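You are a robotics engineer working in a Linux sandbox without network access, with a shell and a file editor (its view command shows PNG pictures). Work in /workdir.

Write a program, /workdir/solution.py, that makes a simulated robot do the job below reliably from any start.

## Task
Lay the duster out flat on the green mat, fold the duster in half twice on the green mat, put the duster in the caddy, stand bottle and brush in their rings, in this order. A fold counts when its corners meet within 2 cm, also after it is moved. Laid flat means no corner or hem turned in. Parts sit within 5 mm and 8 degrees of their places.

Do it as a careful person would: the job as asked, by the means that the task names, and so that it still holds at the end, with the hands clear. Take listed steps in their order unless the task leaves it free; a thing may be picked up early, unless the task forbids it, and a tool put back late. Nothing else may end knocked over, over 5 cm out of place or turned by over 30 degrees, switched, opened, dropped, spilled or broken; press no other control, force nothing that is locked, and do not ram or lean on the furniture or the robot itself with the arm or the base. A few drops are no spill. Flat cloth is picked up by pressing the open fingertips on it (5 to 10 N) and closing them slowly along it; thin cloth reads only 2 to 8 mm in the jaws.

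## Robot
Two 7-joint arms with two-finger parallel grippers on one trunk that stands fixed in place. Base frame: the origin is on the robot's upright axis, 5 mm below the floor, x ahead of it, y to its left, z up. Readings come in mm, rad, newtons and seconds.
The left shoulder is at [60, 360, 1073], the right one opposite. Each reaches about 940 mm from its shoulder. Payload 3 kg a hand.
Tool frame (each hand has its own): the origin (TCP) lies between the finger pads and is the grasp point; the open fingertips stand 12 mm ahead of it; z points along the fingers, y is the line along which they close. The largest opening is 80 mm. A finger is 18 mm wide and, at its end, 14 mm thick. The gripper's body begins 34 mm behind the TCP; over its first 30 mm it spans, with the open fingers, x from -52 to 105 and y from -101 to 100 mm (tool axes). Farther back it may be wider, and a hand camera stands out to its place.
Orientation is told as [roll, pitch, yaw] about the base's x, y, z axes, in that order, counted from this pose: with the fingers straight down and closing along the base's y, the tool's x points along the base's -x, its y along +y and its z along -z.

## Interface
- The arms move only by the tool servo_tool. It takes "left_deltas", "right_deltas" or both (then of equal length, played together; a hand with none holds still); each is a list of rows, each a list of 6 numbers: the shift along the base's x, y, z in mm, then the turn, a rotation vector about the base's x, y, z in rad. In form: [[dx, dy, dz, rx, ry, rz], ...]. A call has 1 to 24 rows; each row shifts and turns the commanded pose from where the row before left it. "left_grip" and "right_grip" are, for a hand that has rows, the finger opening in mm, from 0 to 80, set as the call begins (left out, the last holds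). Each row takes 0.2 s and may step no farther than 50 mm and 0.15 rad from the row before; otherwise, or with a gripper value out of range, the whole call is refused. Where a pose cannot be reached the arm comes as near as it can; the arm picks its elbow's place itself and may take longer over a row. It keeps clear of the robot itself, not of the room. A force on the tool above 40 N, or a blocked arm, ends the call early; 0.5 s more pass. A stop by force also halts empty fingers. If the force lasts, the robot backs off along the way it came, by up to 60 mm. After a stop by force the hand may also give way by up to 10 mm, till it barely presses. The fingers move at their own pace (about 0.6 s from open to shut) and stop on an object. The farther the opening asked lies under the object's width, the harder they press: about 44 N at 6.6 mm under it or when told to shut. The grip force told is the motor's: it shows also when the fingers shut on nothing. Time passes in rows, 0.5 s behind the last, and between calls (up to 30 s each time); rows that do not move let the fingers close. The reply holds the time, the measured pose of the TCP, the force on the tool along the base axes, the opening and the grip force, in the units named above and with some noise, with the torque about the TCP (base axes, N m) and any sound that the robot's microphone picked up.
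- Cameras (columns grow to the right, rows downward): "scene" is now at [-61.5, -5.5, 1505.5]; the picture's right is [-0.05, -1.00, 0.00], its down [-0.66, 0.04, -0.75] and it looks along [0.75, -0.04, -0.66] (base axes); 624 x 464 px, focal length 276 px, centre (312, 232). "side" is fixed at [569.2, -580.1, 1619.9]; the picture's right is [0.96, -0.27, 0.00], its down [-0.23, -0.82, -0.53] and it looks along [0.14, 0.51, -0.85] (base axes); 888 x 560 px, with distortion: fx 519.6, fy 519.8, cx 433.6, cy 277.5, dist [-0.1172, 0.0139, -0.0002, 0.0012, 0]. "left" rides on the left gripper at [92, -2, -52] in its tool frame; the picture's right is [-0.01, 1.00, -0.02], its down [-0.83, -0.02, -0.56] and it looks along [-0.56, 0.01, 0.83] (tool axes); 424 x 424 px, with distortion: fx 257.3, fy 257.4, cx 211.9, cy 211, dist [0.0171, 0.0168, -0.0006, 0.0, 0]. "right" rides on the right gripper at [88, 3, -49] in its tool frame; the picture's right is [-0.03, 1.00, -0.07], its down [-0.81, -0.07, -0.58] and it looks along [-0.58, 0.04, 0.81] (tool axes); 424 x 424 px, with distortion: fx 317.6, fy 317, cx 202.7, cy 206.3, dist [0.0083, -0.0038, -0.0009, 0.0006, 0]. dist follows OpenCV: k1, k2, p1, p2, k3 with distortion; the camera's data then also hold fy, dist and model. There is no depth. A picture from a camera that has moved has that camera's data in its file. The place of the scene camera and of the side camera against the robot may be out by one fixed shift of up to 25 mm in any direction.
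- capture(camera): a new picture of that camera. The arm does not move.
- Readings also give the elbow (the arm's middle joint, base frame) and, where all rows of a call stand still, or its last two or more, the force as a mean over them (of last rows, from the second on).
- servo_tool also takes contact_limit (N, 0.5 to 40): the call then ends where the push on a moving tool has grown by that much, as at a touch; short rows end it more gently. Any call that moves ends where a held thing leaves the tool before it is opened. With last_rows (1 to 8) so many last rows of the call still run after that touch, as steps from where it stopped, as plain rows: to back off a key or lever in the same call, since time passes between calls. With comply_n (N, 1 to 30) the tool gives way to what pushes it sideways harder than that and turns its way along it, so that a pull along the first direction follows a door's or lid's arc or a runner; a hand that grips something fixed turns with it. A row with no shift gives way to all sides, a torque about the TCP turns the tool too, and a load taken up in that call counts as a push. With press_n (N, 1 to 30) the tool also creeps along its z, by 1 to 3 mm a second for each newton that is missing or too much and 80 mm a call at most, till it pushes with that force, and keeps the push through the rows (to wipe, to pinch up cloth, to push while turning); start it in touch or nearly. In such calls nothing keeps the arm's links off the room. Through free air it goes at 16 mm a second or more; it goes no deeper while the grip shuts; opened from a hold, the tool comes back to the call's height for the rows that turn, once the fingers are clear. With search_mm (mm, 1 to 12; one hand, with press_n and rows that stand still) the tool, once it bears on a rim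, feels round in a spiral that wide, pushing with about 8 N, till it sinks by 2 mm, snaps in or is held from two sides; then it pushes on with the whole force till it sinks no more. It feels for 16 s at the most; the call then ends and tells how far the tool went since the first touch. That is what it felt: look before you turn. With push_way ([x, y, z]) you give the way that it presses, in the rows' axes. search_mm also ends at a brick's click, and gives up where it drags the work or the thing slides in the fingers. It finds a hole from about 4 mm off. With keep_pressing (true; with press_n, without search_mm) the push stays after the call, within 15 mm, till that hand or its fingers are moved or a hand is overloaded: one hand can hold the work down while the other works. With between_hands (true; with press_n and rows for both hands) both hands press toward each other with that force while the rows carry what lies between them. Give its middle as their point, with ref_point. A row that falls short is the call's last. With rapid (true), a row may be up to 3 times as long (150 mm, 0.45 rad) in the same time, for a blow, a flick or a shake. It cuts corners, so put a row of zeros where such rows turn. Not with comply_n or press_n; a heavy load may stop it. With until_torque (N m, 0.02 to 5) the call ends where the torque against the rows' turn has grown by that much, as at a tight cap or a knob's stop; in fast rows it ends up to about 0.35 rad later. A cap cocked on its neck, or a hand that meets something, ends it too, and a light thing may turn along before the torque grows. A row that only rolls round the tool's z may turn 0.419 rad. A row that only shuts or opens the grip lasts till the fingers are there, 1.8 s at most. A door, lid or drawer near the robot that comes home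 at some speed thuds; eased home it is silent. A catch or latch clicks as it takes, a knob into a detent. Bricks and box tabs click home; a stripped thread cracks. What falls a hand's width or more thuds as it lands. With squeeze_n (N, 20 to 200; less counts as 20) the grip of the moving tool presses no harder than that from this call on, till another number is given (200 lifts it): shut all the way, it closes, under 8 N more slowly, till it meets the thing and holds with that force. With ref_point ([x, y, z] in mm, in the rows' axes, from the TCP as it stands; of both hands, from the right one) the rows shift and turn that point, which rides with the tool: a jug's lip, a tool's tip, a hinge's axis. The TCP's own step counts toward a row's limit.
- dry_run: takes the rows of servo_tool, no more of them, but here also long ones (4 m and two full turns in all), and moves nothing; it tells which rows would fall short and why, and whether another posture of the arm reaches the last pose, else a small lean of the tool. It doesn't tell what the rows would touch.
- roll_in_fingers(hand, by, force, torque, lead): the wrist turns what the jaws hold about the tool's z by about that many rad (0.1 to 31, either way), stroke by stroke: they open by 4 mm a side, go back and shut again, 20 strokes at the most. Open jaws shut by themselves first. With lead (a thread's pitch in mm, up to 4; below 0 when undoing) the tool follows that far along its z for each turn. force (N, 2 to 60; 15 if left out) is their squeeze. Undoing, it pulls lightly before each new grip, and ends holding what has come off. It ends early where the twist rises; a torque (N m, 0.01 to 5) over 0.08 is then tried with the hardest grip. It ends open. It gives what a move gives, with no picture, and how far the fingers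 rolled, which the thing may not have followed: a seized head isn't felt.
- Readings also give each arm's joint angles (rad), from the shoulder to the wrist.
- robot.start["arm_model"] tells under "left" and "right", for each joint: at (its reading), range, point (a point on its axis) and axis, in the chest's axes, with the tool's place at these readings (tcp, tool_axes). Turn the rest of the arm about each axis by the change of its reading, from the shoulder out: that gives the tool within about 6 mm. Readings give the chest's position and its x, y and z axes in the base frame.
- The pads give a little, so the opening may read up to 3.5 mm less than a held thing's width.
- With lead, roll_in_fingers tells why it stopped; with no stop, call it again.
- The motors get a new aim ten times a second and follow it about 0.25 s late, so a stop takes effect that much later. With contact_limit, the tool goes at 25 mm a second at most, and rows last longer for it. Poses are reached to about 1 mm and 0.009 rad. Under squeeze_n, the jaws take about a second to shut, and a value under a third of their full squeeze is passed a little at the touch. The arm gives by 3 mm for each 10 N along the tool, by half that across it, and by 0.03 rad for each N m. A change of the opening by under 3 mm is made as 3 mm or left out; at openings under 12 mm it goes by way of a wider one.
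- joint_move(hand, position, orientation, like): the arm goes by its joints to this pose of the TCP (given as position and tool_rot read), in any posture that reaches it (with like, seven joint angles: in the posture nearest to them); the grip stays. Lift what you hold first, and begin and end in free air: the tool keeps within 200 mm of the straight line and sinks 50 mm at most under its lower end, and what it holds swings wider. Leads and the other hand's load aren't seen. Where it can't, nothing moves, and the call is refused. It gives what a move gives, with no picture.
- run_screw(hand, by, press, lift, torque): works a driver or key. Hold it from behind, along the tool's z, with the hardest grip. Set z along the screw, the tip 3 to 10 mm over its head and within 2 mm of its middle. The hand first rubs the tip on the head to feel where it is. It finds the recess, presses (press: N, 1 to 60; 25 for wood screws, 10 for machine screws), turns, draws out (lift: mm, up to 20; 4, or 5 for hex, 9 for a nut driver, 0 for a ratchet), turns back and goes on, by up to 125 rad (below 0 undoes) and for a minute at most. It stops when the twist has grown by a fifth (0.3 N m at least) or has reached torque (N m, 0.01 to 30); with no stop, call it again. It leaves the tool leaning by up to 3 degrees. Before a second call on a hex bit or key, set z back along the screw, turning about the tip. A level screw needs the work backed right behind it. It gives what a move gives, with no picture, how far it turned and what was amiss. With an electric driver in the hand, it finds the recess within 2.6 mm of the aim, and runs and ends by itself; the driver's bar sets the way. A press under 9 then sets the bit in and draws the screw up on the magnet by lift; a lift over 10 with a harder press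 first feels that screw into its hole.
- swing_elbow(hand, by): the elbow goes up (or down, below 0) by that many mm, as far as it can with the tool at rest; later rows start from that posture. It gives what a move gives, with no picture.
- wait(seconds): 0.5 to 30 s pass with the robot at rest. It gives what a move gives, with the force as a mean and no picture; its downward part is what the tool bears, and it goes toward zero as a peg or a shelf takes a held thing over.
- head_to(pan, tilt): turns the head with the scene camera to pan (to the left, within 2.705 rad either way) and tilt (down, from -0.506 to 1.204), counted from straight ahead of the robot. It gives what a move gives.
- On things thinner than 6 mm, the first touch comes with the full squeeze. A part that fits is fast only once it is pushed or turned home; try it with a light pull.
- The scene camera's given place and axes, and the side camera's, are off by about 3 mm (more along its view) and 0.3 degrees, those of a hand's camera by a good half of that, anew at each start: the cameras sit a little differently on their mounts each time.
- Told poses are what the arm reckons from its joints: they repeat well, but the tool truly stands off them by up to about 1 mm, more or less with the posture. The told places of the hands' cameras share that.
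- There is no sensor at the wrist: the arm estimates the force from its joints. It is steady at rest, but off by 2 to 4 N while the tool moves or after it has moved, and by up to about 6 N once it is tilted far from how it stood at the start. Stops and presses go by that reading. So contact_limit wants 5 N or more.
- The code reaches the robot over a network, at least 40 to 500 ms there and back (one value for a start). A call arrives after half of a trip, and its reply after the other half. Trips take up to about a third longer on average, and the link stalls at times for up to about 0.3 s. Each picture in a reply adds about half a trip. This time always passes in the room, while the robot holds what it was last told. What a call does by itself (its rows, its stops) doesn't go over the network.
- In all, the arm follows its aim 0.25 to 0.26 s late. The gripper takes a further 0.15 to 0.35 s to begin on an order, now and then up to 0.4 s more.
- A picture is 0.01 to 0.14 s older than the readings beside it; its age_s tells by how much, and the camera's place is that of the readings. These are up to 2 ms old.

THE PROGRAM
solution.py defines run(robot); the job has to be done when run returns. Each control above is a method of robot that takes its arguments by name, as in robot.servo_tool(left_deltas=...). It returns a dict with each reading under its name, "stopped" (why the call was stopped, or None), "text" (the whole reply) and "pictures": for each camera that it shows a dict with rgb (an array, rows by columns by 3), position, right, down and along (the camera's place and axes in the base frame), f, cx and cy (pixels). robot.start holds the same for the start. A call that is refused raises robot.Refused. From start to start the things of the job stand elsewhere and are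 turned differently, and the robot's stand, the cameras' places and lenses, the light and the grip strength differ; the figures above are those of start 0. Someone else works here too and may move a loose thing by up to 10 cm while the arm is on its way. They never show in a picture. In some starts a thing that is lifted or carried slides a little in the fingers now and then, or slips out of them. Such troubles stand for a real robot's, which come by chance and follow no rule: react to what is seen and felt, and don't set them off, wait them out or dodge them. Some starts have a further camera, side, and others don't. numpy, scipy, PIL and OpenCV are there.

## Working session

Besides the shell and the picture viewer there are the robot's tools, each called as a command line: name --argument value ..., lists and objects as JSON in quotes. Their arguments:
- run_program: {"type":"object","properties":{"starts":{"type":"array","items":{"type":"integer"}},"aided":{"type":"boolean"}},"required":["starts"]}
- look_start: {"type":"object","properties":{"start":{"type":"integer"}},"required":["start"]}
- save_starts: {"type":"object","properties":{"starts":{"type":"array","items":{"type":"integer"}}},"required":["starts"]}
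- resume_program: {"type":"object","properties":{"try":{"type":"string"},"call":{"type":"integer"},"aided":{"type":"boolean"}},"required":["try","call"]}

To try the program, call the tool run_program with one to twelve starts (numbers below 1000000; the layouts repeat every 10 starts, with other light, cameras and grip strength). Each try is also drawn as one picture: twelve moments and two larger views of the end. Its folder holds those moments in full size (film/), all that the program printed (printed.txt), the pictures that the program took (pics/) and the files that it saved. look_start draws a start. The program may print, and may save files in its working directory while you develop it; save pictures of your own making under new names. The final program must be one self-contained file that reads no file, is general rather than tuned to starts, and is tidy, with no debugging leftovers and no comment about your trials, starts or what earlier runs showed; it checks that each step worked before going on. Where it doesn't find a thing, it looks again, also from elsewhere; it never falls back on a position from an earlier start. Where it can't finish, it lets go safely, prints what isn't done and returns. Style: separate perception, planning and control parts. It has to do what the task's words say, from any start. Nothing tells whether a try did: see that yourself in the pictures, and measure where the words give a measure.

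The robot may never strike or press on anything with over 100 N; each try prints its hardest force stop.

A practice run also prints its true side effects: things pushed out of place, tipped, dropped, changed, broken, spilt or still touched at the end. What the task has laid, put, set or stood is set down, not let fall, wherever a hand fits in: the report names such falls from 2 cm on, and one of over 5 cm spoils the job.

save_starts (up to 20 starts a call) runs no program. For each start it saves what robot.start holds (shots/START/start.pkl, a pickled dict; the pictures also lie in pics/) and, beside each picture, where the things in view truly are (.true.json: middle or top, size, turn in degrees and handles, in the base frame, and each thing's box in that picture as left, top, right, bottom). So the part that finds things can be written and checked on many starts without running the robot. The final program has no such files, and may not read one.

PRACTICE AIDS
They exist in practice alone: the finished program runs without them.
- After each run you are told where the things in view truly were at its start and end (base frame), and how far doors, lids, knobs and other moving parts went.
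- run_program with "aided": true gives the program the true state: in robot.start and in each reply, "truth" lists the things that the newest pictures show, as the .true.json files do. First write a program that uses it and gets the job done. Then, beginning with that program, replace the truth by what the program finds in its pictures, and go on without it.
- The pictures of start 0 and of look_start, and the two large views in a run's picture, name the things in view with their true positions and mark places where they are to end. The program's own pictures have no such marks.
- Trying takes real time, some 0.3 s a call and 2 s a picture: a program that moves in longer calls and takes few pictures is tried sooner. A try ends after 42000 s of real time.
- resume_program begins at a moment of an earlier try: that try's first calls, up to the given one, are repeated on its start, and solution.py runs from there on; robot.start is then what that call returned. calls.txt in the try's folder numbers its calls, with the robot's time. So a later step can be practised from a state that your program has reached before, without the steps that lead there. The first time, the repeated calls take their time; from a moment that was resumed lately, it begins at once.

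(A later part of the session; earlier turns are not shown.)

```bash
cd /workdir && cat src/p2_perception.py; ls runs/053_start163 | head -80
```

```text
# ----------------------------------------------------------------------------------------------------------------
# Perception
# ----------------------------------------------------------------------------------------------------------------

def table_white(rgb):
    """The colour that the pale table top has in this picture."""
    pixels = cv2.blur(np.float32(rgb), (5, 5)).reshape(-1, 3)
    pixels = pixels[pixels.max(axis=1) <= max(248, pixels.max(axis=1).min())]
    paleness = pixels.min(axis=1)
    return np.median(pixels[paleness >= np.percentile(paleness, 75)], axis=0) + 4


def colours(rgb, white):
    """Redness, yellowness and light, as log ratios against the table top."""
    red, green, blue = np.log((rgb + 4) / white).transpose(2, 0, 1)
    return red - green, green - blue, (red + green) / 2


class View:
    """A picture with its camera. Blockers are point clouds whose hulls hide the scene."""

    def __init__(self, picture, frame, white, blockers=()):
        self.picture, self.white = picture, white
        self.eye = frame.from_base(picture["position"])
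        self.axes = frame.axes.T @ np.c_[picture["right"], picture["down"], picture["along"]]
        self.rgb = cv2.GaussianBlur(np.float32(picture["rgb"]), (0, 0), 0.6)
        self.free = np.ones(self.rgb.shape[:2], np.uint8)
        for points in blockers:
            cv2.fillConvexPoly(self.free, cv2.convexHull(np.int32(self.pixels(points))), 0)

    def pixels(self, points):
        picture = self.picture
        local = (points - self.eye) @ self.axes
        depth = np.maximum(local[..., 2], 1.0)
        x, y = local[..., 0] / depth, local[..., 1] / depth
        k1, k2, p1, p2, k3 = picture.get("dist", np.zeros(5))
        r2 = np.minimum(x * x + y * y, 3.0)
        scale = 1 + r2 * (k1 + r2 * (k2 + r2 * k3))
        column = x * scale + 2 * p1 * x * y + p2 * (r2 + 2 * x * x)
        row = y * scale + 2 * p2 * x * y + p1 * (r2 + 2 * y * y)
        return np.stack([picture["f"] * column + picture["cx"],
                         picture.get("fy", picture["f"]) * row + picture["cy"]], axis=-1).clip(-5000, 5000)


class Chart:
    """A view redrawn on a level plane. Rows run along x."""

    def __init__(self, view, centre, half, height, cell=1.0):
        self.view, self.height, self.cell = view, height, cell
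        self.corner = np.asarray(centre, float)[:2] - half
        xs, ys = (np.arange(0, 2 * h, cell) for h in np.broadcast_to(half, 2))
        self.grid = self.corner + np.stack(np.meshgrid(xs, ys, indexing="ij"), axis=-1)
        pixels = np.float32(view.pixels(np.dstack([self.grid, np.full(self.grid.shape[:2], height)])))
        self.seen = cv2.remap(view.free, pixels, None, cv2.INTER_NEAREST) > 0
        rgb = cv2.remap(view.rgb, pixels, None, cv2.INTER_LINEAR, borderMode=cv2.BORDER_REPLICATE)
        self.rgb = rgb  #D
        self.redness, self.yellowness, self.light = colours(rgb, view.white)

    def mask(self, colour):
        red, yellow = self.redness, self.yellowness
        return self.seen & {
            "green": (red < -0.16) & (yellow > 0.3 * red - 0.03),
            "yellow": (yellow > 0.36) & (yellow > 1.8 * red) & (red > -0.16),
            "red": (red > 0.2) & (yellow < 0.55 * red + 0.05),
            "blue": (red < -0.25) & (yellow < -0.15),
            "wood": (red > 0.05) & (yellow > 0.03) & (red + yellow > 0.2) & (yellow < 0.8),
        }[colour]

    def morph(self, mask, operation, radius):
        size = 2 * max(1, round(radius / self.cell)) + 1
        disc = cv2.getStructuringElement(cv2.MORPH_ELLIPSE, (size, size))
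        return cv2.morphologyEx(np.uint8(mask), operation, disc) > 0

    def outlines(self, mask, least_area):
        """Outer borders of the mask's patches, the largest first."""
        contours = cv2.findContours(np.uint8(mask), cv2.RETR_EXTERNAL, cv2.CHAIN_APPROX_NONE)[0]
        borders = [self.corner + self.cell * contour[:, 0, ::-1] for contour in contours]
        return sorted((border for border in borders if area(border) >= least_area), key=area, reverse=True)

    def inside(self, polygon):
        cells = np.int32(np.round((polygon - self.corner) / self.cell))[:, ::-1]
        return cv2.fillPoly(np.zeros(self.seen.shape, np.uint8), [np.ascontiguousarray(cells)], 1) > 0

    def sample(self, layer, points):
        return map_coordinates(np.float32(layer), np.moveaxis((points - self.corner) / self.cell, -1, 0), order=1)

    def in_sight(self, points):
        """Which of the points lie clear of the picture's border and of the fingers."""
        return self.sample(self.morph(np.pad(self.seen[1:-1, 1:-1], 1), cv2.MORPH_ERODE, 3), points) > 0.5

    def scale(self, height):
        """How much larger than life the chart draws what lies at that height."""
        return (self.view.eye[2] - self.height) / (self.view.eye[2] - height)

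    def drawn(self, points, height):
        """Where the chart draws points that lie at that height."""
        return self.view.eye[:2] + (points - self.view.eye[:2]) * self.scale(height)


def area(polygon):
    return cv2.contourArea(np.float32(polygon))


def bounding_box(points):
    """The tightest rectangle: its place, turned by 45 degrees at most, and its half sizes."""
    (x, y), _, degrees = cv2.minAreaRect(np.float32(points))
    yaw = wrap(np.radians(degrees), np.pi / 2)
    return Place(np.array([x, y]), yaw), np.ptp(spin(points, -yaw), axis=0) / 2


def rectangle(place, half):
    return place.centre + spin(np.array([[-1, 1], [1, 1], [1, -1], [-1, -1]]) * half, place.yaw)


def spot_patch(view, colour, centre, half, height, least_area):
    """The middle of the largest patch of that colour, or None."""
    chart = Chart(view, centre, half, height, cell=3.0)
    borders = chart.outlines(chart.morph(chart.mask(colour), cv2.MORPH_CLOSE, 6), least_area)
    return bounding_box(borders[0])[0].centre if borders else None


def mat_height(views, centre):
    """The height at which two views draw the mat alike."""
    def mismatch(height, layer, cell):
        first, second = (Chart(view, centre, 240.0, height, cell) for view in views)
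        mat = first.morph(first.mask("green") | second.mask("green"), cv2.MORPH_DILATE, 4)
        shared = mat & first.seen & second.seen
        if shared.sum() < 200:
            return np.inf
        difference = (getattr(first, layer) - getattr(second, layer))[shared]
        return np.abs(difference - np.median(difference)).mean()

    rough = min(np.arange(-120.0, 121.0, 6.0), key=lambda height: mismatch(height, "redness", 4.0))
    return min(rough + np.arange(-8.0, 8.1, 0.5), key=lambda height: mismatch(height, "light", 2.0))


def find_mat(views, centre, height):
    """The mat's place and half sizes, or None."""
    charts = [Chart(view, centre, 340.0, height) for view in views]
    green = np.any([chart.mask("green") for chart in charts], axis=0)
    green = charts[0].morph(charts[0].morph(green, cv2.MORPH_CLOSE, 3), cv2.MORPH_OPEN, 3)
    borders = charts[0].outlines(green, 50000)
    return bounding_box(borders[0]) if borders else None


def find_table_edge(view, mat_half):
    """The x of the table's near edge, which runs along the mat's, or None."""
    chart = Chart(view, (-mat_half[0] - 66, 0), np.array([60.0, mat_half[1]]), 0.0, cell=0.5)
    steps = sum(np.abs(layer[4:] - layer[:-4]) for layer in (chart.light, chart.redness, chart.yellowness))
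    profile = np.median(steps * (chart.seen[4:] & chart.seen[:-4]), axis=1)
    profile -= np.median(profile)
    if profile.max() < 0.02:
        return None
    row = np.flatnonzero(profile > 0.6 * profile.max())[-1]
    rows = np.arange(max(0, row - 8), row + 1)
    return np.average(chart.grid[rows + 2, 0, 0], weights=profile[rows].clip(0) ** 2)


def find_ring(chart, near):
    """The bright circular rim close to that point, and how clearly it shows."""
    spokes = towards(np.linspace(0, 2 * np.pi, 40, endpoint=False)).T
    radii = np.arange(20.0, 38.1, 0.5)
    for reach, step in ((10.0, 1.0), (1.0, 0.25)):
        centres = near + box_points(*[np.arange(-reach, reach + 0.01, step)] * 2, [0])[:, :2]
        light = chart.sample(chart.light, centres[:, None, None] + radii[:, None, None] * spokes)
        ridge = (2 * light[:, 7:-7] - light[:, :-14] - light[:, 14:]).clip(-0.4, 0.4).mean(axis=2)
        best, size = np.unravel_index(ridge.argmax(), ridge.shape)
        near = centres[best]
    return Ring(near, radii[size + 7]), ridge.max()


def fit_caddy(view, near):
    """The place of the caddy's rim, with the yaw along its long side, or None."""
    chart = Chart(view, near, 300.0, CADDY_RIM)
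    borders = chart.outlines(chart.morph(chart.mask("yellow"), cv2.MORPH_CLOSE, 2), 25000)
    if not borders:
        return None
    border = borders[0][chart.in_sight(borders[0])][::2]
    core = chart.outlines(chart.morph(chart.inside(borders[0]), cv2.MORPH_OPEN, 30), 20000)
    if not core or len(border) < 150:
        return None

    def misfit(guess):
        points, eye = (spin(p - guess[:2], -guess[2]) for p in (border, view.eye[:2]))
        rim = np.array([-CADDY_HALF, CADDY_HALF])
        foot = eye + (rim - CADDY_TAPER * np.sign(rim) - eye) * chart.scale(0.0)
        return np.maximum(np.minimum(rim, foot)[0] - points, points - np.maximum(rim, foot)[1]).max(axis=1)

    box = bounding_box(core[0])[0]
    fit = min((least_squares(misfit, [*box.centre, box.yaw + quarter], loss="cauchy", f_scale=2.0,
                             x_scale=[1, 1, 0.01]) for quarter in (0, np.pi / 2)), key=lambda f: f.cost)
    return Place(fit.x[:2], fit.x[2]) if np.mean(np.abs(fit.fun) < 4) > 0.6 else None


def find_caddy(view, near, known=None):
    """The caddy with its bay and its rings, the wider ring first, or None. Its yaw points from bay to rings."""
    place = fit_caddy(view, near)
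    if place is None:
        return None
    if known:
        return moved_caddy(known, place.centre - known.centre, wrap(place.yaw - known.yaw, np.pi))
    centre, yaw = place
    tops = Chart(view, centre, 200.0, RING_HEIGHT, cell=0.7)
    ends = {end: [find_ring(tops, centre + spin(RING_OFFSET * (1, side), end)) for side in (-1, 1)]
            for end in (yaw, yaw + np.pi)}
    yaw = max(ends, key=lambda end: sum(clarity for _, clarity in ends[end]))
    rings = sorted((ring for ring, _ in ends[yaw]), key=lambda ring: -ring.radius)
    return Caddy(centre, yaw, centre - BAY_OFFSET * towards(yaw), rings)


def moved_caddy(caddy, shift, angle):
    centre, yaw = caddy.centre + shift, caddy.yaw + angle
    rings = [Ring(centre + spin(ring.centre - caddy.centre, angle), ring.radius) for ring in caddy.rings]
    return Caddy(centre, yaw, centre - BAY_OFFSET * towards(yaw), rings)


def caddy_shadow(chart, caddy, margin):
    """The cells in which the chart draws the caddy."""
    corners = np.vstack([chart.drawn(rectangle(caddy, CADDY_HALF + margin), z) for z in (0.0, RING_HEIGHT)])
    return chart.inside(cv2.convexHull(np.float32(corners))[:, 0])


def caddy_strayed(view, caddy):
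    """Whether the view shows some of the caddy beside its known place."""
    chart = Chart(view, caddy.centre, 280.0, CADDY_RIM / 2, cell=2.0)
    stray = chart.mask("yellow") & ~caddy_shadow(chart, caddy, 10) & (chart.light > -1.6)
    return bool(chart.outlines(chart.morph(stray, cv2.MORPH_OPEN, 4), 1200))


def find_part(view, part, near, reach, caddy=None):
    """Where the part stands on the table within reach of that point and outside the given caddy, or None."""
    heights = np.linspace(*part.coloured[0], 24) - 0.01
    radii = girth(part, heights) / 2
    chart = Chart(view, near, reach + 70.0, heights.mean(), cell=0.7)

    def misfit(centre, points):
        return (cdist(points, chart.drawn(centre, heights[:, None])) - radii * chart.scale(heights)).min(axis=1)

    chart.seen &= misfit(near, chart.grid.reshape(-1, 2)).reshape(chart.seen.shape) < reach
    if caddy is not None:
        chart.seen &= ~caddy_shadow(chart, caddy, 3)
    fits = []
    for border in chart.outlines(chart.morph(chart.mask(part.colour), cv2.MORPH_OPEN, 3), 1.6 * radii.max() ** 2)[:6]:
        points = border[chart.in_sight(border)]
        if len(points) >= 50 and area(border) < 6000:
            fit = least_squares(misfit, border.mean(axis=0), loss="cauchy", args=(points,))
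            fits.append((np.mean(np.abs(fit.fun) < 1.8), tuple(fit.x)))
    log("part", part.name, [(round(s, 2), np.array(c)) for s, c in fits])  #D
    return np.array(max(fits)[1]) if fits and max(fits)[0] > 0.6 else None


def part_tint(view, part, spot):
    """The colour of the standing part's head, as yellowness + i redness."""
    chart = Chart(view, spot, 8.0, part.head)
    return complex(np.median(chart.yellowness), np.median(chart.redness))


class Likeness:
    """Tells how well a view bears out that a part of that tint has its head at a point and lies along an axis."""

    def __init__(self, view, part, tint):
        redness, yellowness, light = map(np.float32, colours(view.rgb, view.white))
        change = np.log((cv2.blur(yellowness, (3, 3)) + 1j * cv2.blur(redness, (3, 3)) + 1e-6) / tint) - 0.08
        alike = np.exp(-((change.real / 0.3) ** 2 + (change.imag / 0.18) ** 2) / (1 if part.streaked else 4))
        grain = cv2.GaussianBlur(np.abs(light - cv2.medianBlur(light, 5)) * (redness > -0.12), (0, 0), 2.5)
        streaks = (grain / (0.025 + 1.5 * np.median(grain)) - 1).clip(-1, 1)
        self.view = view
        self.cues = np.float32(np.dstack([(3 * alike - 1).clip(-1, 1), streaks]) * view.free[..., None])
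        rim = resampled(part.profile, 5.0)
        (heights, radii), (rises, flares) = ((rim[1:] + rim[:-1]) / 2).T, np.diff(rim, axis=0).T
        spokes = towards((np.arange(12) + 0.5) * np.pi / 6).T
        self.skin = np.array([[at(r * spoke, h) for spoke in spokes] for h, r in zip(heights - part.head, radii)])
        self.normals = np.array([[unit(at(dh * spoke, -dr)) for spoke in spokes] for dh, dr in zip(rises, flares)])
        self.areas = 5.0 * radii * np.pi / 6
        self.coloured, self.streaked, self.top = (sum((low <= heights) & (heights <= high + 1) for low, high in spans)
                                                  for spans in (part.coloured, part.streaked, part.coloured[:1]))

    def read(self, points):
        pixels = np.float32(self.view.pixels(points))
        return cv2.remap(self.cues, pixels.reshape(len(pixels), -1, 2), None, cv2.INTER_LINEAR).reshape(pixels.shape)

    def __call__(self, heads, axes):
        """For each head and axis: the area that agrees less that which does not, the same of the top, and its area."""
        sight = unit(self.view.eye - heads)
        aside = unit(np.cross(axes, sight))
        frames = np.stack([np.cross(aside, axes), aside, axes], axis=1)[:, None]
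        skin, normals = heads[:, None, None] + self.skin @ frames, self.normals @ frames
        shown = np.einsum("nijk,nk->nij", normals, sight).clip(0) * self.areas[:, None]
        tinted, streaks = np.einsum("nijc,nij->cni", self.read(skin), shown)
        beside = self.read((skin + 6 * normals)[:, :, [2, 9]])[..., 0].clip(0).sum(axis=2)
        shown = shown.sum(axis=2)
        agreed = np.where(self.coloured, tinted, 0.7 * self.streaked * streaks - 0.25 * (tinted + shown)) - 15 * beside
        sunk = (-3 - skin[..., 2].min(axis=(1, 2))).clip(0)
        return agreed.sum(axis=1) - 25 * sunk, agreed @ self.top - 25 * sunk, shown @ self.top


def find_stance(views, part, tint, near, reach, certainty):
    """How the part stands or lies within reach of that point, or None if the views agree by less than certainty."""
    if len(views) < 2:
        return None
    judges, dice = [Likeness(view, part, tint) for view in views], np.random.default_rng(0)
    steps = np.arange(-reach, reach, 7.0)
    grid = (at(near) + box_points(steps, steps, np.arange(12.0, 190.0, 7.0))).reshape(len(steps), -1, 3)
    tinted = np.array([judge.read(grid)[..., 0] for judge in judges])
    heads = grid[(tinted.sum(axis=0) > 1.2) & (tinted.min(axis=0) > -0.1)]
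    if not len(heads):
        return None
    heads, axes = dice.choice(heads, (16, 500)), unit(dice.normal(size=(16, 500, 3)) + 0.4 * UP)
    for spread in 0.8 ** np.arange(14):
        verdicts = [[judge(*tries) for tries in zip(heads, axes)] for judge in judges]
        agreed, top_agreed, top_area = np.sum(verdicts, axis=0).swapaxes(0, 1)
        leaders = np.argsort(-agreed.max(axis=1))[:3 + int(13 * spread)]
        best = leaders, agreed[leaders].argmax(axis=1)
        head, axis, share = heads[best][0], axes[best][0], (top_agreed / top_area)[best][0]
        jitter = spread * dice.normal(size=(2, len(leaders), 80, 3)) * np.linspace(0, 1, 80)[:, None] ** 0.3
        heads, axes = heads[best][:, None] + 8 * jitter[0], unit(axes[best][:, None] + 0.25 * jitter[1])
    log("stance", part.name, head, axis, round(share, 2))  #D
    return Stance(head - part.head * axis, head, axis) if share > certainty else None


def stands_free(stance, caddy):
    """Whether the part stands upright on the table, outside the caddy."""
    outside = (np.abs(spin(stance.foot[:2] - caddy.centre, -caddy.yaw)) > CADDY_HALF).any()
    return outside and stance.axis[2] > 0.95 and stance.foot[2] < 16


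def duster_mask(chart, table):
    """The red checks, and the pale ones between them. Beyond the table, deeper reds belong to other things."""
    red, on_table = chart.mask("red"), chart.grid[..., 0] > table.edge + 5
    if (red & on_table).any():
        depth = chart.redness - chart.light
        foreign = depth > np.percentile(depth[red & on_table], 92) + 0.2
        red &= on_table | ~chart.morph(foreign, cv2.MORPH_DILATE, 2)
    red = chart.morph(red, cv2.MORPH_OPEN, 2) & (chart.grid[..., 0] > table.edge - 60)
    on_mat = (np.abs(chart.grid - chart.drawn(np.zeros(2), 0.0)) < table.mat_half * chart.scale(0.0) - 7).all(axis=2)
    pale = on_mat & chart.seen & ~chart.mask("green") & ~chart.morph(chart.mask("yellow"), cv2.MORPH_DILATE, 4)
    pale = chart.morph(pale, cv2.MORPH_OPEN, 3) & chart.morph(red, cv2.MORPH_DILATE, 24)
    return chart.morph(red | pale, cv2.MORPH_CLOSE, 15)


def find_duster(views, table, near, half, height):
    """The outline on which all the views agree, a point to each mm, or None."""
    charts = [Chart(view, near, half, height) for view in views]
    masks = [duster_mask(chart, table) for chart in charts]
    agreed = np.all([mask | ~chart.seen for mask, chart in zip(masks, charts)], axis=0) & np.any(masks, axis=0)
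    borders = charts[0].outlines(agreed, 6000)
    show(charts, borders[:1])  #D
    return resampled(np.vstack([borders[0][::3], borders[0][:1]]), 1.0) if borders else None


def find_corner(view, table, near, side, height):
    """The far corner on that side of cloth that high, if it shows close to that point, or else the point."""
    chart, outward = Chart(view, near, 80.0, 0.0, cell=0.5), np.array([1.0, side])
    points = chart.grid[duster_mask(chart, table) & chart.seen & (length(chart.grid - near) < 48)]
    if not len(points):
        return near
    tip = points[(points @ outward).argmax()]
    foot = (points[length(points - tip) < 2.25 * height] * outward).max(axis=0) * outward
    top = view.eye[:2] + (foot - view.eye[:2]) / chart.scale(1.5 * height)
    corner = np.minimum(foot * outward, top * outward) * outward
    show([chart], [corner + box_points(np.arange(-3, 4), np.arange(-3, 4), [0])[:, :2] / 2], "c")  #D
    return corner if length(tip - near) < 45 and chart.in_sight(tip[None])[0] else near


def middle(outline):
    moments = cv2.moments(np.float32(outline))
    return np.array([moments["m10"], moments["m01"]]) / moments["m00"]


def near_hem(outline, y):
    """The outline's least x around that y."""
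    aside = np.abs(outline[:, 1] - y)
    return outline[aside < aside.min() + 14, 0].min()


def side_hem(outline, x, side):
    """The y of the outline's left (side 1) or right (side -1) border around that x."""
    return -side * near_hem(outline[:, ::-1] * (-side, 1), x)


def find_tips(outline, arm=22):
    """The pointed places of an outline."""
    before, after = (np.roll(outline, shift, axis=0) - outline for shift in (arm, -arm))
    angles = np.arccos(((before * after).sum(axis=1) / (length(before) * length(after))).clip(-1, 1))
    sharpest = np.min([np.roll(angles, shift) for shift in range(-arm, arm + 1)], axis=0)
    tips = [Tip(outline[k], unit(before[k] + after[k]), angles[k])
            for k in np.flatnonzero((angles == sharpest) & (angles < 2.8))]
    return [tip for tip in tips
            if cv2.pointPolygonTest(np.float32(outline), tuple(tip.point + 6 * tip.inward), False) > 0]


def four_tips(outline):
    """The corners of the largest quadrilateral in the outline: near left, far left, far right, near right.

    A duster that lies askew is taken to be turned anticlockwise.
    """
    hull = cv2.convexHull(np.float32(outline[::2]))[:, 0].astype(float)
    spans = hull - hull[:, None]
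    areas = np.einsum("ijx,ikx->ijk", spin(spans, np.pi / 2), spans)
    first, third = np.unravel_index(np.ptp(areas, axis=2).argmax(), areas.shape[:2])
    points = hull[[first, areas[first, third].argmax(), third, areas[first, third].argmin()]]
    return min((np.roll(points, k, axis=0) for k in range(4)), key=lambda corners: abs(square_yaw(corners) - 0.4))


def square_yaw(corners):
    sides = np.roll(corners, -1, axis=0) - corners
    return heading(sum(spin(side, k * np.pi / 2) for k, side in enumerate(sides)))


class Quad:
    """Four straight sides fitted to an outline that is turned by about yaw.

    Before that turn, the corners run near left, far left, far right, near right, and a strip lies along y.
    """

    def __init__(self, outline, yaw=0.0):
        self.outline = outline
        box, half = bounding_box(spin(outline, -yaw))
        self.corners = np.roll(spin(rectangle(box, half), yaw), -1 if half[0] > 1.6 * half[1] else 0, axis=0)
        for _ in range(2):
            lines = [self.fit_side(start, end) for start, end in zip(self.corners, np.roll(self.corners, -1, axis=0))]
            self.corners = np.array([crossing(lines[k - 1], lines[k]) for k in range(4)])
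        self.sides = length(np.roll(self.corners, -1, axis=0) - self.corners)
        self.centre, self.yaw = self.corners.mean(axis=0), square_yaw(self.corners)
        self.bluntness = cdist(self.corners, outline).min(axis=1)
        self.raggedness = np.abs([off_line(outline, line) for line in lines]).min(axis=0).max()

    def fit_side(self, start, end):
        line = start, unit(end - start)
        share = (self.outline - start) @ line[1] / max(length(end - start), 1.0)
        close = (np.abs(share - 0.5) < 0.4) & (np.abs(off_line(self.outline, line)) < 45)
        return fit_line(self.outline[close]) if close.sum() > 20 else line


def lies_flat(quad, table, slack):
    """Whether the outline is the whole square, but for that share. A pale corner does not show beside the mat."""
    unseen = length((np.abs(quad.corners) - table.mat_half + 7).clip(0))
    diagonals = length(quad.corners[:2] - quad.corners[2:])
    return (min(quad.sides.min() / DUSTER_SIDE, area(quad.outline) / DUSTER_SIDE ** 2) > 1 - slack
            and np.ptp(diagonals) < 28 and (quad.bluntness < (unseen + 7).clip(14, 24)).all() and quad.raggedness < 17)


def overhanging_centre(quad, half):
    """The middle of a pack of those half sizes whose second corner droops over the table's edge."""
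    shape = rectangle(Place(np.zeros(2), quad.yaw), half)
    x, y = (quad.corners - shape)[shape[:, 0] > -40].mean(axis=0)
    tip = near_hem(quad.outline, quad.corners[1, 1] - 10) - DROOP
    return np.array([0.4 * x + 0.6 * (tip - shape[1, 0]) if shape[1, 0] < -100 else x, y])
c12.png
c13.png
c16.png
calls.txt
film
film.png
log.txt
pics
printed.txt
rec.pkl
solution.py
v01.png
v02.png
v03.png
v04.png
v05.png
v06.png
v07.png
v08.png
v09.png
v10.png
v11.png
v14.png
v15.png
v17.png
v18.png
v19.png
v20.png
views.pkl
```

```bash
cd /workdir && grep -n "corner\|release\|at edge\|quad" runs/053_start163/log.txt | tail -22; cat dev/dec.py; cat dev/lib.py; cat dev/tail.py | head -150
```

```text
10:[  75/ 75.8] quad [ 22.2 -99. ] 0.5 [332. 310. 230. 296.] [ 4. 11. 13.  8.] 11 0.79
14:[ 102/ 93.1] quad [-26.3 -43.7] 0.11 [293. 309. 288. 306.] [42.  1.  5. 14.] 30 0.88
18:[ 129/111.2] quad [-48.  -11.7] -0.08 [317. 296. 312. 305.] [ 3.  1.  6. 10.] 13 0.93
22:[ 151/127.0] quad [-50.  -20.9] 0.0 [318. 300. 311. 322.] [ 6.  1.  4. 12.] 8 0.96
26:[ 174/143.4] quad [-36.7 -36.2] -0.01 [313. 318. 317. 316.] [ 6.  0. 21. 10.] 17 0.98
30:[ 192/159.6] quad [-20.7 -43.7] 0.07 [307. 320. 318. 311.] [ 6.  2. 15.  5.] 12 0.96
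34:[ 212/174.8] quad [-14.4 -42.7] 0.03 [312. 318. 311. 311.] [2. 1. 1. 5.] 10 0.97
36:[ 219/180.1] quad [-14.1 -42.9] 0.02 [312. 319. 313. 310.] [2. 2. 1. 5.] 10 0.97
42:[ 298/231.5] corner right [ -50.  -209.2] [ -51.7 -205.1]
43:[ 300/231.5] corner left [-50.  109.8] [-52.3 104.3]
44:[ 312/235.9] release [[-3.0, -7.0], [-4.0, -7.0]] [(3.0, array([-2.4, -6.3,  1. ])), (3.0, array([-2.7, -6.2,  0.4]))]
47:[ 329/248.6] quad [-129.8  -51.7] 0.0 [165. 325. 151. 310.] [ 4.  4. 16.  2.] 11 0.49
50:[ 364/267.4] quad [-80.  -50.4] 1.52 [153. 320. 158. 303.] [9. 2. 9. 2.] 6 0.47
51:[ 364/267.4] at edge [-1.6  3.4] -0.05 [[-239.0, -124.0], [-232.0, 29.0], [88.0, 25.0], [63.0, -131.0]]
54:[ 429/290.6] corner left [-11.   37.1] [-1.4 25.6]
55:[ 451/295.8] release [[11.0, -6.0]] [(5.2, array([10.1, -4.8, -0.1]))]
58:[ 471/308.4] quad [-66.3 -43. ] -0.02 [171. 153. 172. 155.] [2. 8. 3. 7.] 6 0.26
61:[ 521/330.8] quad [-129.2  -50.1] 2.38 [167. 155. 167. 157.] [3. 4. 8. 5.] 6 0.25
62:[ 521/330.8] at edge [ 4.8 -2.3] 0.02 [[-123.0, -167.0], [-241.0, -48.0], [-136.0, 66.0], [-17.0, -51.0]]
72:[ 604/396.1] quad [-134.8  -49.6] 2.37 [168. 155. 167. 156.] [3. 6. 7. 5.] 5 0.25
73:[ 604/396.1] at edge [ 0.2 -2.5] 0.01 [[-129.0, -167.0], [-246.0, -46.0], [-140.0, 66.0], [-23.0, -52.0]]
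import sys; sys.path.insert(0,'/workdir/dev')
from rs import *
R=list(recs([a for a in sys.argv[1:] if a[0]!='-'])); P=(lambda *a:None) if '-q' in sys.argv else print
def loc(q,h,n):
    p,A=q['pose'][h]; d=(q['C'][n]-p); nn=A[:,1]*np.sign(A[0,1]); w=np.cross([0,1,0],nn); return np.array([-d@w, abs(d[1])])
def stat(T): print('mean',I(np.mean(T,0))); print('sd',np.std(T,0))
T=[]
for s,r in R:
    if 'fold1' not in r: continue
    for k,(h,n,f) in enumerate((('right',0,1),('left',3,2))):
        M,E,F=(r[x] for x in ('miss1','release1','fold1')); p=E['pose'][h][0]
        row=[*loc(E,h,n),M['seen'][h][0]-M['C'][f,0],*M['misses'][k],*np.diff([q['C'][f,0] for q in (M,E,F)]),F['C'][n,0]-p[0],*(F['C'][n]-F['C'][f])]; T.append(row)
        P(s,J(E,h),'held',I(row[:2]),'err',I(row[2]),'miss',I(row[3:5]),'drag',I(row[5:7]),'t-x',I(row[7]),'gap',I(row[8:]))
stat(T); T=[]
for s,r in R:
    if 'fold2' not in r: continue
    h='right'; S0,M,E,F=(r[x] for x in ('scoop2','miss2','release2','fold2')); p=E['pose'][h][0]; far=lambda q:q['C'][[0,1],:2].mean(0)
    row=[*(loc(S0,h,3)+loc(S0,h,2))/2,*(M['seen']['left']-far(M)),*M['misses'][0],*np.diff([far(q)[0] for q in (M,E,F)]),*(F['C'][[2,3]].mean(0)-p)[:2],*stk(F)[[0,3,2],:2].ravel()]; T.append(row)
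    P(s,J(E,h)[2:],'held',I(row[:2]),'err',I(row[2:4]),'miss',I(row[4:6]),'drag',I(row[6:8]),'t-x',I(row[8:10]),'|',S(F))
stat(T); T=[]
for s,r in R:
    if 'bay' not in r: continue
    d=lambda a,b:(stk(r[a])-stk(r[b]))[[0,3,2],:2].ravel(); T.append([*d('bay','fold2'),*stk(r['bay'])[[0,3,2],:2].ravel()])
    P(s,'edge',I(d('edge4','fold2')),'stow',I(d('bay','edge4')),'| bay',S(r['bay']),'off',I(r['bay']['off']),f"{r['bay']['yaw']:+.2f}")
stat(T)
import os,sys,glob,pickle,time,builtins; os.chdir('/workdir/tmp')
exec("".join(open(f).read()+"\n" for f in sorted(glob.glob('/workdir/src/p*.py'))))
np.set_printoptions(precision=2,suppress=True,linewidth=220,legacy='1.25')
def log(*a):
    if '-v' in sys.argv: print('   ',*a)
def show(*a): pass
def load(run):
    D=pickle.load(open(glob.glob(f'/workdir/runs/{run}/views.pkl')[0],'rb')); out=[]
    for v in D['views']:
        F=Frame(*v['frame']); w=View(v['picture'],F,v['white']); w.free=v['free']; w.info=v; w.frame=F; out.append(w)
    return out, D['table'] and Table(*D['table'])
import json
def world(s):
    S=pickle.load(open(f'/workdir/shots/{s}/start.pkl','rb')); T={}
    for f in glob.glob(f'/workdir/shots/{s}/pics/*.true.json'):
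        t=json.load(open(f))
        for x in (t.get('things',t) if isinstance(t,dict) else t): T[x['name']+('_top' if 'top' in x else '')]=x
    m=T['green mat_top']; F=Frame(m['top'],np.radians(m['yaw']+90))
    P=Planner({h:Arm(S['arm_model'][h],S['chest position'],F) for h in HANDS},-210.)
    c=F.from_base(T['caddy']['centre'])[:2]; y=np.radians(T['caddy']['yaw']+90)-F.yaw
    C=Caddy(c,y,c-BAY_OFFSET*towards(y),[Ring(c+spin(RING_OFFSET*(1,k),y),r) for k,r in((1,30),(-1,26))]); P.note_caddy(C)
    parts={p:F.from_base(T[n]['centre'])[:2] for p,n in((BOTTLE,'shelf cleaner bottle'),(BRUSH,'round shelf brush'))}
    for p in parts: P.note_part(p,parts[p])
    return P,C,parts,F
def jaws(plan):
    z=plan.poses[0].axes[:,2]; e=plan.poses[-1].axes[:,2]
    return f"{plan.hand[0]} sk{np.arcsin(z[1]):+.1f} cam{'L' if plan.poses[0].axes[1,0]>0 else 'R'} dip{np.arctan2(-e[2],e[0]):.1f}"


# ---- debug tail
import time, pickle, traceback, builtins
np.set_printoptions(precision=1, suppress=True, linewidth=220, legacy="1.25")
_LOG = open("log.txt", "w"); _G = dict(n=0, truth={}, t0=time.time(), t=0, job=None, views=[])
def log(*a): builtins.print(f"[{time.time()-_G['t0']:4.0f}/{_G['t']:5.1f}]", *[round(x, 2) if isinstance(x, float) else x for x in a], file=_LOG, flush=True)
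def own():
    d = _G["truth"].get("duster")
    return _G["job"].rig.frame.from_base(np.array(d["own_corners"])) if d else None
def tell(tag):
    C = own()
    if C is None: return
    d = _G["truth"]["duster"]; near = [f"{i}{j}:{length(C[i] - C[j]):.0f}/{length((C[i] - C[j])[:2]):.0f}" for i in range(4) for j in range(i + 1, 4) if length(C[i] - C[j]) < 90]
    if len(near) == 6:
        a = heading(C.mean(0) - _G["job"].rig.frame.from_base(d["centre"])) - np.pi / 4; D = (C - C[1]) @ turn(UP, a)
        near.append("STK " + "".join(str(D[i].round().astype(int).tolist()) for i in (0, 3, 2)).replace(" ", "") + f" {cdist(C, C).max():.0f}/{cdist(C[:, :2], C[:, :2]).max():.0f}")
    log("  TRUE", tag, C.round().astype(int).tolist(), "open", d["lies_open"], "top", round(d["top_z"] - _G["job"].rig.frame.origin[2]), *near)
def show(charts, borders, tag="v"):
    for chart in charts:
        im = np.uint8((chart.rgb / chart.view.white * 200).clip(0, 255))[..., ::-1].copy(); im[~chart.seen] //= 2
        for b in borders:
            q = np.int32((b - chart.corner) / chart.cell); im[q[::3, 0], q[::3, 1]] = (255, 255, 0)
        im = im[::-1, ::-1].copy(); C = own()
        for i, q in enumerate(C if C is not None else []):
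            r, c = np.array(im.shape[:2]) - 1 - np.int32((chart.drawn(q[:2], q[2]) - chart.corner) / chart.cell)
            cv2.circle(im, (int(c), int(r)), 3, (255, 0, 0), 1); cv2.putText(im, str(i), (int(c) + 5, int(r)), 0, 0.5, (255, 0, 0))
        _G["n"] += 1; cv2.imwrite(f"{tag}{_G['n']:02d}.png", im)
    if tag == "v": tell(f"v{_G['n']}")
def true_part(part):
    t = _G["truth"].get({"bottle": "shelf cleaner bottle", "brush": "round shelf brush"}[part.name])
    return _G["job"].rig.frame.from_base(t["centre"]) if t else np.full(3, np.nan)
def true_tilt(part): return _G["truth"].get({"bottle": "shelf cleaner bottle", "brush": "round shelf brush"}[part.name], {}).get("tilt")
def true_ring(near):
    t = _G["truth"].get("caddy"); F = _G["job"].rig.frame
    if not t: return np.full(2, np.nan)
    return min((F.from_base(t["centre"])[:2] + spin(RING_OFFSET * (1, k), np.radians(t["yaw"] + 90) - F.yaw) for k in (1, -1)), key=lambda c: length(c - near))
def true_bay():
    T = _G["truth"]
    return spin(np.subtract(T["duster"]["centre"], T["caddy_top"]["top"])[:2], -np.radians(T["caddy_top"]["yaw"] + 90)) if "caddy_top" in T else None
_REC = {}
def rec(key, **kw):
    rig = _G["job"].rig; d = _G["truth"].get("duster")
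    _REC[key] = dict(kw, C=own(), centre=d and rig.frame.from_base(d["centre"]), pose={h: tuple(rig.pose(h)) for h in HANDS}, w={h: rig.opening(h) for h in HANDS}, call=_G.get("calls"), view=len(_G["views"]), edge=_G["job"].table.edge)
def peek(job, hands):
    if PEEK:
        for h in hands: job.rig.look(h)
        tell("peek")
def variant(*v):
    x = v[_G["rng"].integers(len(v))]; log("VARIANT", x); return x
PEEK = False
def hook_tip(job, tip): return tip
def hook_task(job, left): return False
def hook_offset(): return 0
def save_state(job, tag):
    r = job.rig; s = r.robot.start
    _REC["state_" + tag] = dict(call=_G["calls"], arm_model=s["arm_model"], frame=(r.frame.origin, r.frame.yaw), table=tuple(job.table), whites=r.whites, caddy=(*job.caddy[:3], [tuple(x) for x in job.caddy.rings]), spots={p.name: v for p, v in job.spots.items()}, resting=set(job.resting))
    log("STATE", tag, _G["calls"])
class _Spy:
    def __init__(self, robot): self._r = robot; self.start = self._note(robot.start); self.Refused = robot.Refused
    def _note(self, r):
        _G["t"] = r.get("time_s", _G["t"]); tr = r.get("truth") or []
        for t in tr.get("things", tr) if isinstance(tr, dict) else tr: _G["truth"][t["name"] + ("_top" if "top" in t else "")] = t
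        if _G["job"] and own() is not None: _REC["last"] = dict(C=own(), centre=_G["job"].rig.frame.from_base(_G["truth"]["duster"]["centre"]))
        return r
    def __getattr__(self, name):
        def call(**kw):
            r = self._note(getattr(self._r, name)(**kw)); _G["calls"] = _G.get("calls", 0) + 1
            if r.get("stopped") and ("contact_limit" not in kw or "40" in r["stopped"]): log("  STOP", name, r["stopped"][:150])
            return r
        return call
_init, _look, _run = Job.__init__, Rig.look, run
def _spy_init(self, robot): _G["job"] = self; _init(self, robot)
def _spy_look(self, camera):
    v = _look(self, camera); _G["views"].append(dict(camera=camera, picture=v.picture, white=v.white, free=v.free, truth=dict(_G["truth"]), frame=(self.frame.origin, self.frame.yaw), n=_G["n"], t=_G["t"])); return v
Job.__init__, Rig.look = _spy_init, _spy_look
def setup(robot): pass
def run(robot):
    _G["rng"] = np.random.default_rng(int(sum(1000 * p["f"] + p["cx"] for p in robot.start["pictures"].values())))
    setup(robot)
    try: _run(_Spy(robot))
    except Exception: log(traceback.format_exc())
    log("END calls", _G.get("calls")); pickle.dump(_REC, open("rec.pkl", "wb")); pickle.dump(dict(views=_G["views"], table=_G["job"].table and tuple(_G["job"].table)), open("views.pkl", "wb"))
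```

View /workdir/runs/053_start163/c16.png

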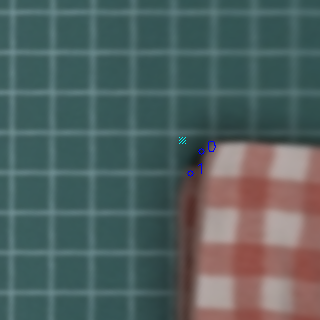

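```bash
cd /workdir && python dev/dec.py 053; grep -l "missed the hem" runs/053*/log.txt; sed -n 60,80p runs/053_start163/log.txt | cut -c1-260
```

```text
160 r z29 d1.9 s-0.2 held +12,+22 err +5 miss +5,+6 drag +4,+1 t-x +24 gap +4,-7,+6
160 l z28 d1.5 s+0.0 held +8,+25 err +4 miss +2,-8 drag +3,-1 t-x +31 gap +5,-2,+12
161 r z28 d1.9 s-0.2 held +11,+27 err +5 miss -0,+6 drag +3,-0 t-x +21 gap +1,-10,+16
161 l z28 d1.9 s+0.0 held +11,+20 err +4 miss +2,-2 drag +0,+1 t-x +25 gap +7,-12,+9
162 r z29 d1.9 s-0.2 held +3,+23 err +3 miss -2,+6 drag +0,+1 t-x +15 gap -7,-4,+12
162 l z28 d1.5 s-0.0 held +10,+22 err +4 miss -0,-2 drag +2,+0 t-x +30 gap +3,-7,+9
163 r z29 d1.9 s+0.2 held +11,+28 err +5 miss -2,+4 drag +2,-0 t-x +20 gap +1,-13,+6
163 l z46 d1.3 s-0.2 held +14,+23 err +5 miss -2,-6 drag +0,+0 t-x +41 gap +6,-10,+11
164 r z28 d1.9 s-0.2 held -0,+25 err +8 miss +9,+22 drag +0,+2 t-x +8 gap -3,-9,+16
164 l z28 d1.5 s+0.0 held +6,+31 err +0 miss -1,+16 drag +4,+0 t-x +30 gap -5,-6,+10
165 r z29 d1.9 s+0.4 held +5,+27 err +3 miss +4,+3 drag +4,+1 t-x +20 gap -2,-7,+6
165 l z37 d1.3 s+0.0 held +10,+24 err +5 miss +1,+4 drag +0,+0 t-x +36 gap +3,-10,+9
166 r z27 d1.9 s-0.2 held +14,+28 err +4 miss -3,+7 drag +5,+3 t-x +23 gap -4,-7,+21
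166 l z28 d1.5 s+0.0 held +15,+19 err +5 miss -6,-0 drag +0,+0 t-x +28 gap +0,-9,+9
167 r z29 d1.9 s-0.2 held +14,+20 err +9 miss +4,+8 drag +3,+0 t-x +26 gap +11,-7,+7
167 l z28 d1.7 s+0.0 held +10,+27 err +3 miss +1,+0 drag +0,+1 t-x +26 gap +2,-2,+9
168 r z28 d1.9 s-0.2 held +11,+28 err +2 miss -1,+7 drag +1,+0 t-x +21 gap +1,-5,+20
168 l z28 d1.7 s+0.0 held +16,+28 err +6 miss -2,+2 drag +0,+1 t-x +30 gap +8,-8,+10
169 r z28 d1.9 s-0.2 held +7,+26 err +5 miss -0,+10 drag +0,+0 t-x +22 gap +4,-10,+6
169 l z36 d1.3 s+0.0 held +8,+25 err +3 miss +2,+2 drag -0,+0 t-x +36 gap +2,-7,+7
mean +10,+25,+4,+0,+4,+2,+0,+26,+2,-8,+11
sd [4.  3.1 1.8 3.1 6.6 1.8 0.9 7.3 4.5 2.9 4.4]
160 z42 d1.9 s-0.2 held +15,+48 err +7,-6 miss +5,-10 drag +7,-0 t-x +22,+56 | +7,+4 +16,-0 +7,-2 =16/19
161 z41 d1.5 s-0.2 held +17,+53 err -3,-2 miss -8,-17 drag +13,+2 t-x +50,+50 | +12,+0 +15,+3 +12,-1 =16/22
162 z41 d1.9 s-0.2 held +12,+54 err +1,+6 miss -4,-10 drag +3,+0 t-x +20,+61 | +4,-7 +4,+10 +3,+5 =17/18
163 z42 d1.9 s-0.2 held +16,+50 err +11,+1 miss +10,-12 drag +7,-1 t-x +32,+56 | +11,-0 +27,+8 +27,+3 =28/28
164 z42 d1.9 s-0.2 held +18,+55 err +0,+1 miss -2,-5 drag +6,+1 t-x +28,+61 | +8,-1 +13,+0 +7,+8 =13/18
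165 z43 d1.9 s-0.2 held +11,+47 err +5,+3 miss +8,-0 drag +13,+0 t-x +24,+57 | +8,-4 +8,-1 +1,-2 =9/18
166 z41 d1.9 s-0.2 held +16,+48 err +3,+4 miss -0,-4 drag +20,+2 t-x +34,+57 | +6,-3 +6,+2 -4,+4 =12/19
167 z42 d1.7 s-0.2 held +10,+48 err +4,+0 miss +5,-14 drag +16,+0 t-x +29,+53 | +9,+11 +9,+11 -2,+7 =14/19
168 z43 d1.7 s-0.2 held +20,+48 err +0,-1 miss -10,-6 drag +11,+1 t-x +43,+51 | +7,+3 +16,+0 +12,-9 =16/24
169 z41 d1.9 s-0.2 held +11,+47 err +6,-1 miss +9,-11 drag +13,-0 t-x +26,+54 | +10,+2 +11,+1 +8,-0 =11/20
mean +15,+50,+3,+0,+1,-9,+11,+0,+31,+55,+8,+1,+12,+4,+7,+1
sd [3.1 2.8 3.7 3.1 6.7 4.7 5.  0.8 9.  3.5 2.3 4.5 6.3 4.2 8.3 4.8]
160 edge -1,-1,-3,+5,-4,+6 stow +4,-3,+1,-7,-1,-7 | bay +10,+1 +14,-2 +2,-3 =14/19 off +0,+0 -0.00
161 edge +0,+3,-1,+4,-4,+6 stow +1,-4,-5,-6,-6,-8 | bay +13,-1 +10,+1 +3,-3 =13/20 off -3,+1 +0.02
162 edge +1,+1,+2,+1,-1,+5 stow -3,-11,-6,-11,-7,-12 | bay +1,-16 -0,+1 -5,-2 =17/18 off -4,+3 -0.01
163 edge -4,-3,-0,+1,-1,+4 stow +6,+3,+2,+1,-1,-6 | bay +13,+0 +29,+10 +26,+0 =31/31 off -4,-7 -0.02
164 edge +2,+2,+1,+5,-2,+6 stow -5,-3,-7,-5,-10,-8 | bay +6,-2 +7,+0 -5,+7 =14/18 off -10,+6 -0.07
165 edge +0,+2,+1,+5,-2,+6 stow -0,-8,-5,-13,-5,-14 | bay +8,-10 +3,-9 -6,-10 =14/22 off -1,+2 -0.01
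166 edge +2,+1,+0,+1,-1,+3 stow -1,-5,-1,-4,-1,-7 | bay +7,-7 +5,-1 -7,-0 =16/19 off -3,-2 +0.00
167 edge +0,-1,+1,+0,-2,+3 stow -6,-0,-9,-4,-8,-3 | bay +2,+10 +1,+7 -11,+6 =14/23 off +3,+6 -0.01
168 edge +3,+1,-1,+3,-2,+4 stow -1,-5,-3,-8,-5,-8 | bay +9,-1 +12,-4 +4,-12 =13/24 off -3,-1 +0.00
169 edge +0,+2,-1,+4,-2,+7 stow -3,-3,-7,-5,-12,-5 | bay +7,+1 +3,-0 -6,+2 =13/21 off +2,+5 -0.01
mean -0,-3,-4,-3,-8,-3,+8,-2,+8,+0,-1,-2
sd [2.7 2.8 2.8 3.3 3.7 2.9 3.8 6.6 8.1 5.  9.9 5.8]
runs/053_start163/log.txt
[ 521/330.8]   TRUE v18 [[-223, -57, 4], [-216, -67, 2], [-236, -50, 11], [-240, -52, 4]] open 0.27 top 30 01:13/13 02:16/14 03:17/17 12:28/26 13:28/28 23:8/4 STK [12,-2,2][28,6,2][26,2,9] 28/28
[ 521/330.8] quad [-129.2  -50.1] 2.38 [167. 155. 167. 157.] [3. 4. 8. 5.] 6 0.25
[ 521/330.8] at edge [ 4.8 -2.3] 0.02 [[-123.0, -167.0], [-241.0, -48.0], [-136.0, 66.0], [-17.0, -51.0]]
[ 529/341.6] caddy [  8.  287.4] 0.38
[ 537/352.8] part bottle [(1.0, array([ 46.1, 503.8]))]
[ 538/352.8] part brush [(0.83, array([-59. , 499.1]))]
[ 539/352.8] stow right 0.25 -48.35 Place(centre=array([-29.1, 272.4]), yaw=0.384434227958923)
[ 559/370.8] scooped [(6.7, array([-198. ,  -47.7,   38.2]), array([10.,  0.,  2.]))]
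[ 559/370.8]   TRUE peek [[-200, -55, 37], [-197, -63, 27], [-219, -46, 56], [-222, -50, 51]] open 0.26 top 56 01:13/8 02:28/21 03:26/22 12:40/28 13:37/28 23:8/6 STK [8,-3,10][27,9,24][27,3,29] 40/28
[ 574/377.7] SETBACK the jaws missed the hem
[ 592/390.7] pressed 30 [11.8]
[ 604/396.1]   TRUE v19 [[-223, -55, 4], [-219, -62, 1], [-243, -48, 8], [-245, -50, -4]] open 0.27 top 30 01:9/8 02:21/21 03:24/22 12:28/27 13:28/28 23:12/2 STK [8,-3,3][27,9,-5][26,6,7] 28/28
[ 604/396.1] quad [-134.8  -49.6] 2.37 [168. 155. 167. 156.] [3. 6. 7. 5.] 5 0.25
[ 604/396.1] at edge [ 0.2 -2.5] 0.01 [[-129.0, -167.0], [-246.0, -46.0], [-140.0, 66.0], [-23.0, -52.0]]
[ 612/407.1] caddy [  7.8 286.8] 0.38
[ 617/413.0] stow right 0.24 -46.4 Place(centre=array([-29.3, 271.8]), yaw=0.38340574214567846)
[ 632/425.5] scooped [(7.8, array([-200.2,  -46.8,   36.1]), array([-10.,   0.,  -2.]))]
[ 632/425.5]   TRUE peek [[-204, -53, 36], [-197, -63, 30], [-225, -42, 54], [-227, -49, 46]] open 0.26 top 54 01:13/12 02:30/24 03:26/24 12:43/35 13:37/33 23:11/8 STK [12,-2,6][31,12,16][35,6,24] 43/35
[ 673/433.7] head sees (array([0.5, 0. ]), 0.0)
[ 713/442.0]   TRUE peek [[-93, 294, 47], [-115, 292, 9], [-99, 307, 71], [-105, 302, 68]] open 0.24 top 71 01:44/22 02:28/15 03:25/14 12:66/22 13:61/14 23:8/7 STK [-7,-21,38][5,-13,59][8,-20,62] 66/22
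[ 733/455.0]   TRUE v20 [[-119, 305, 7], [-114, 293, 6], [-124, 317, 16], [-134, 316, 8]] open 0.26 top 34 01:13/13 02:15/12 03:18/18 12:28/26 13:31/31 23:13/10 STK [13,0,1][29,10,2][26,0,10] 31/31
```

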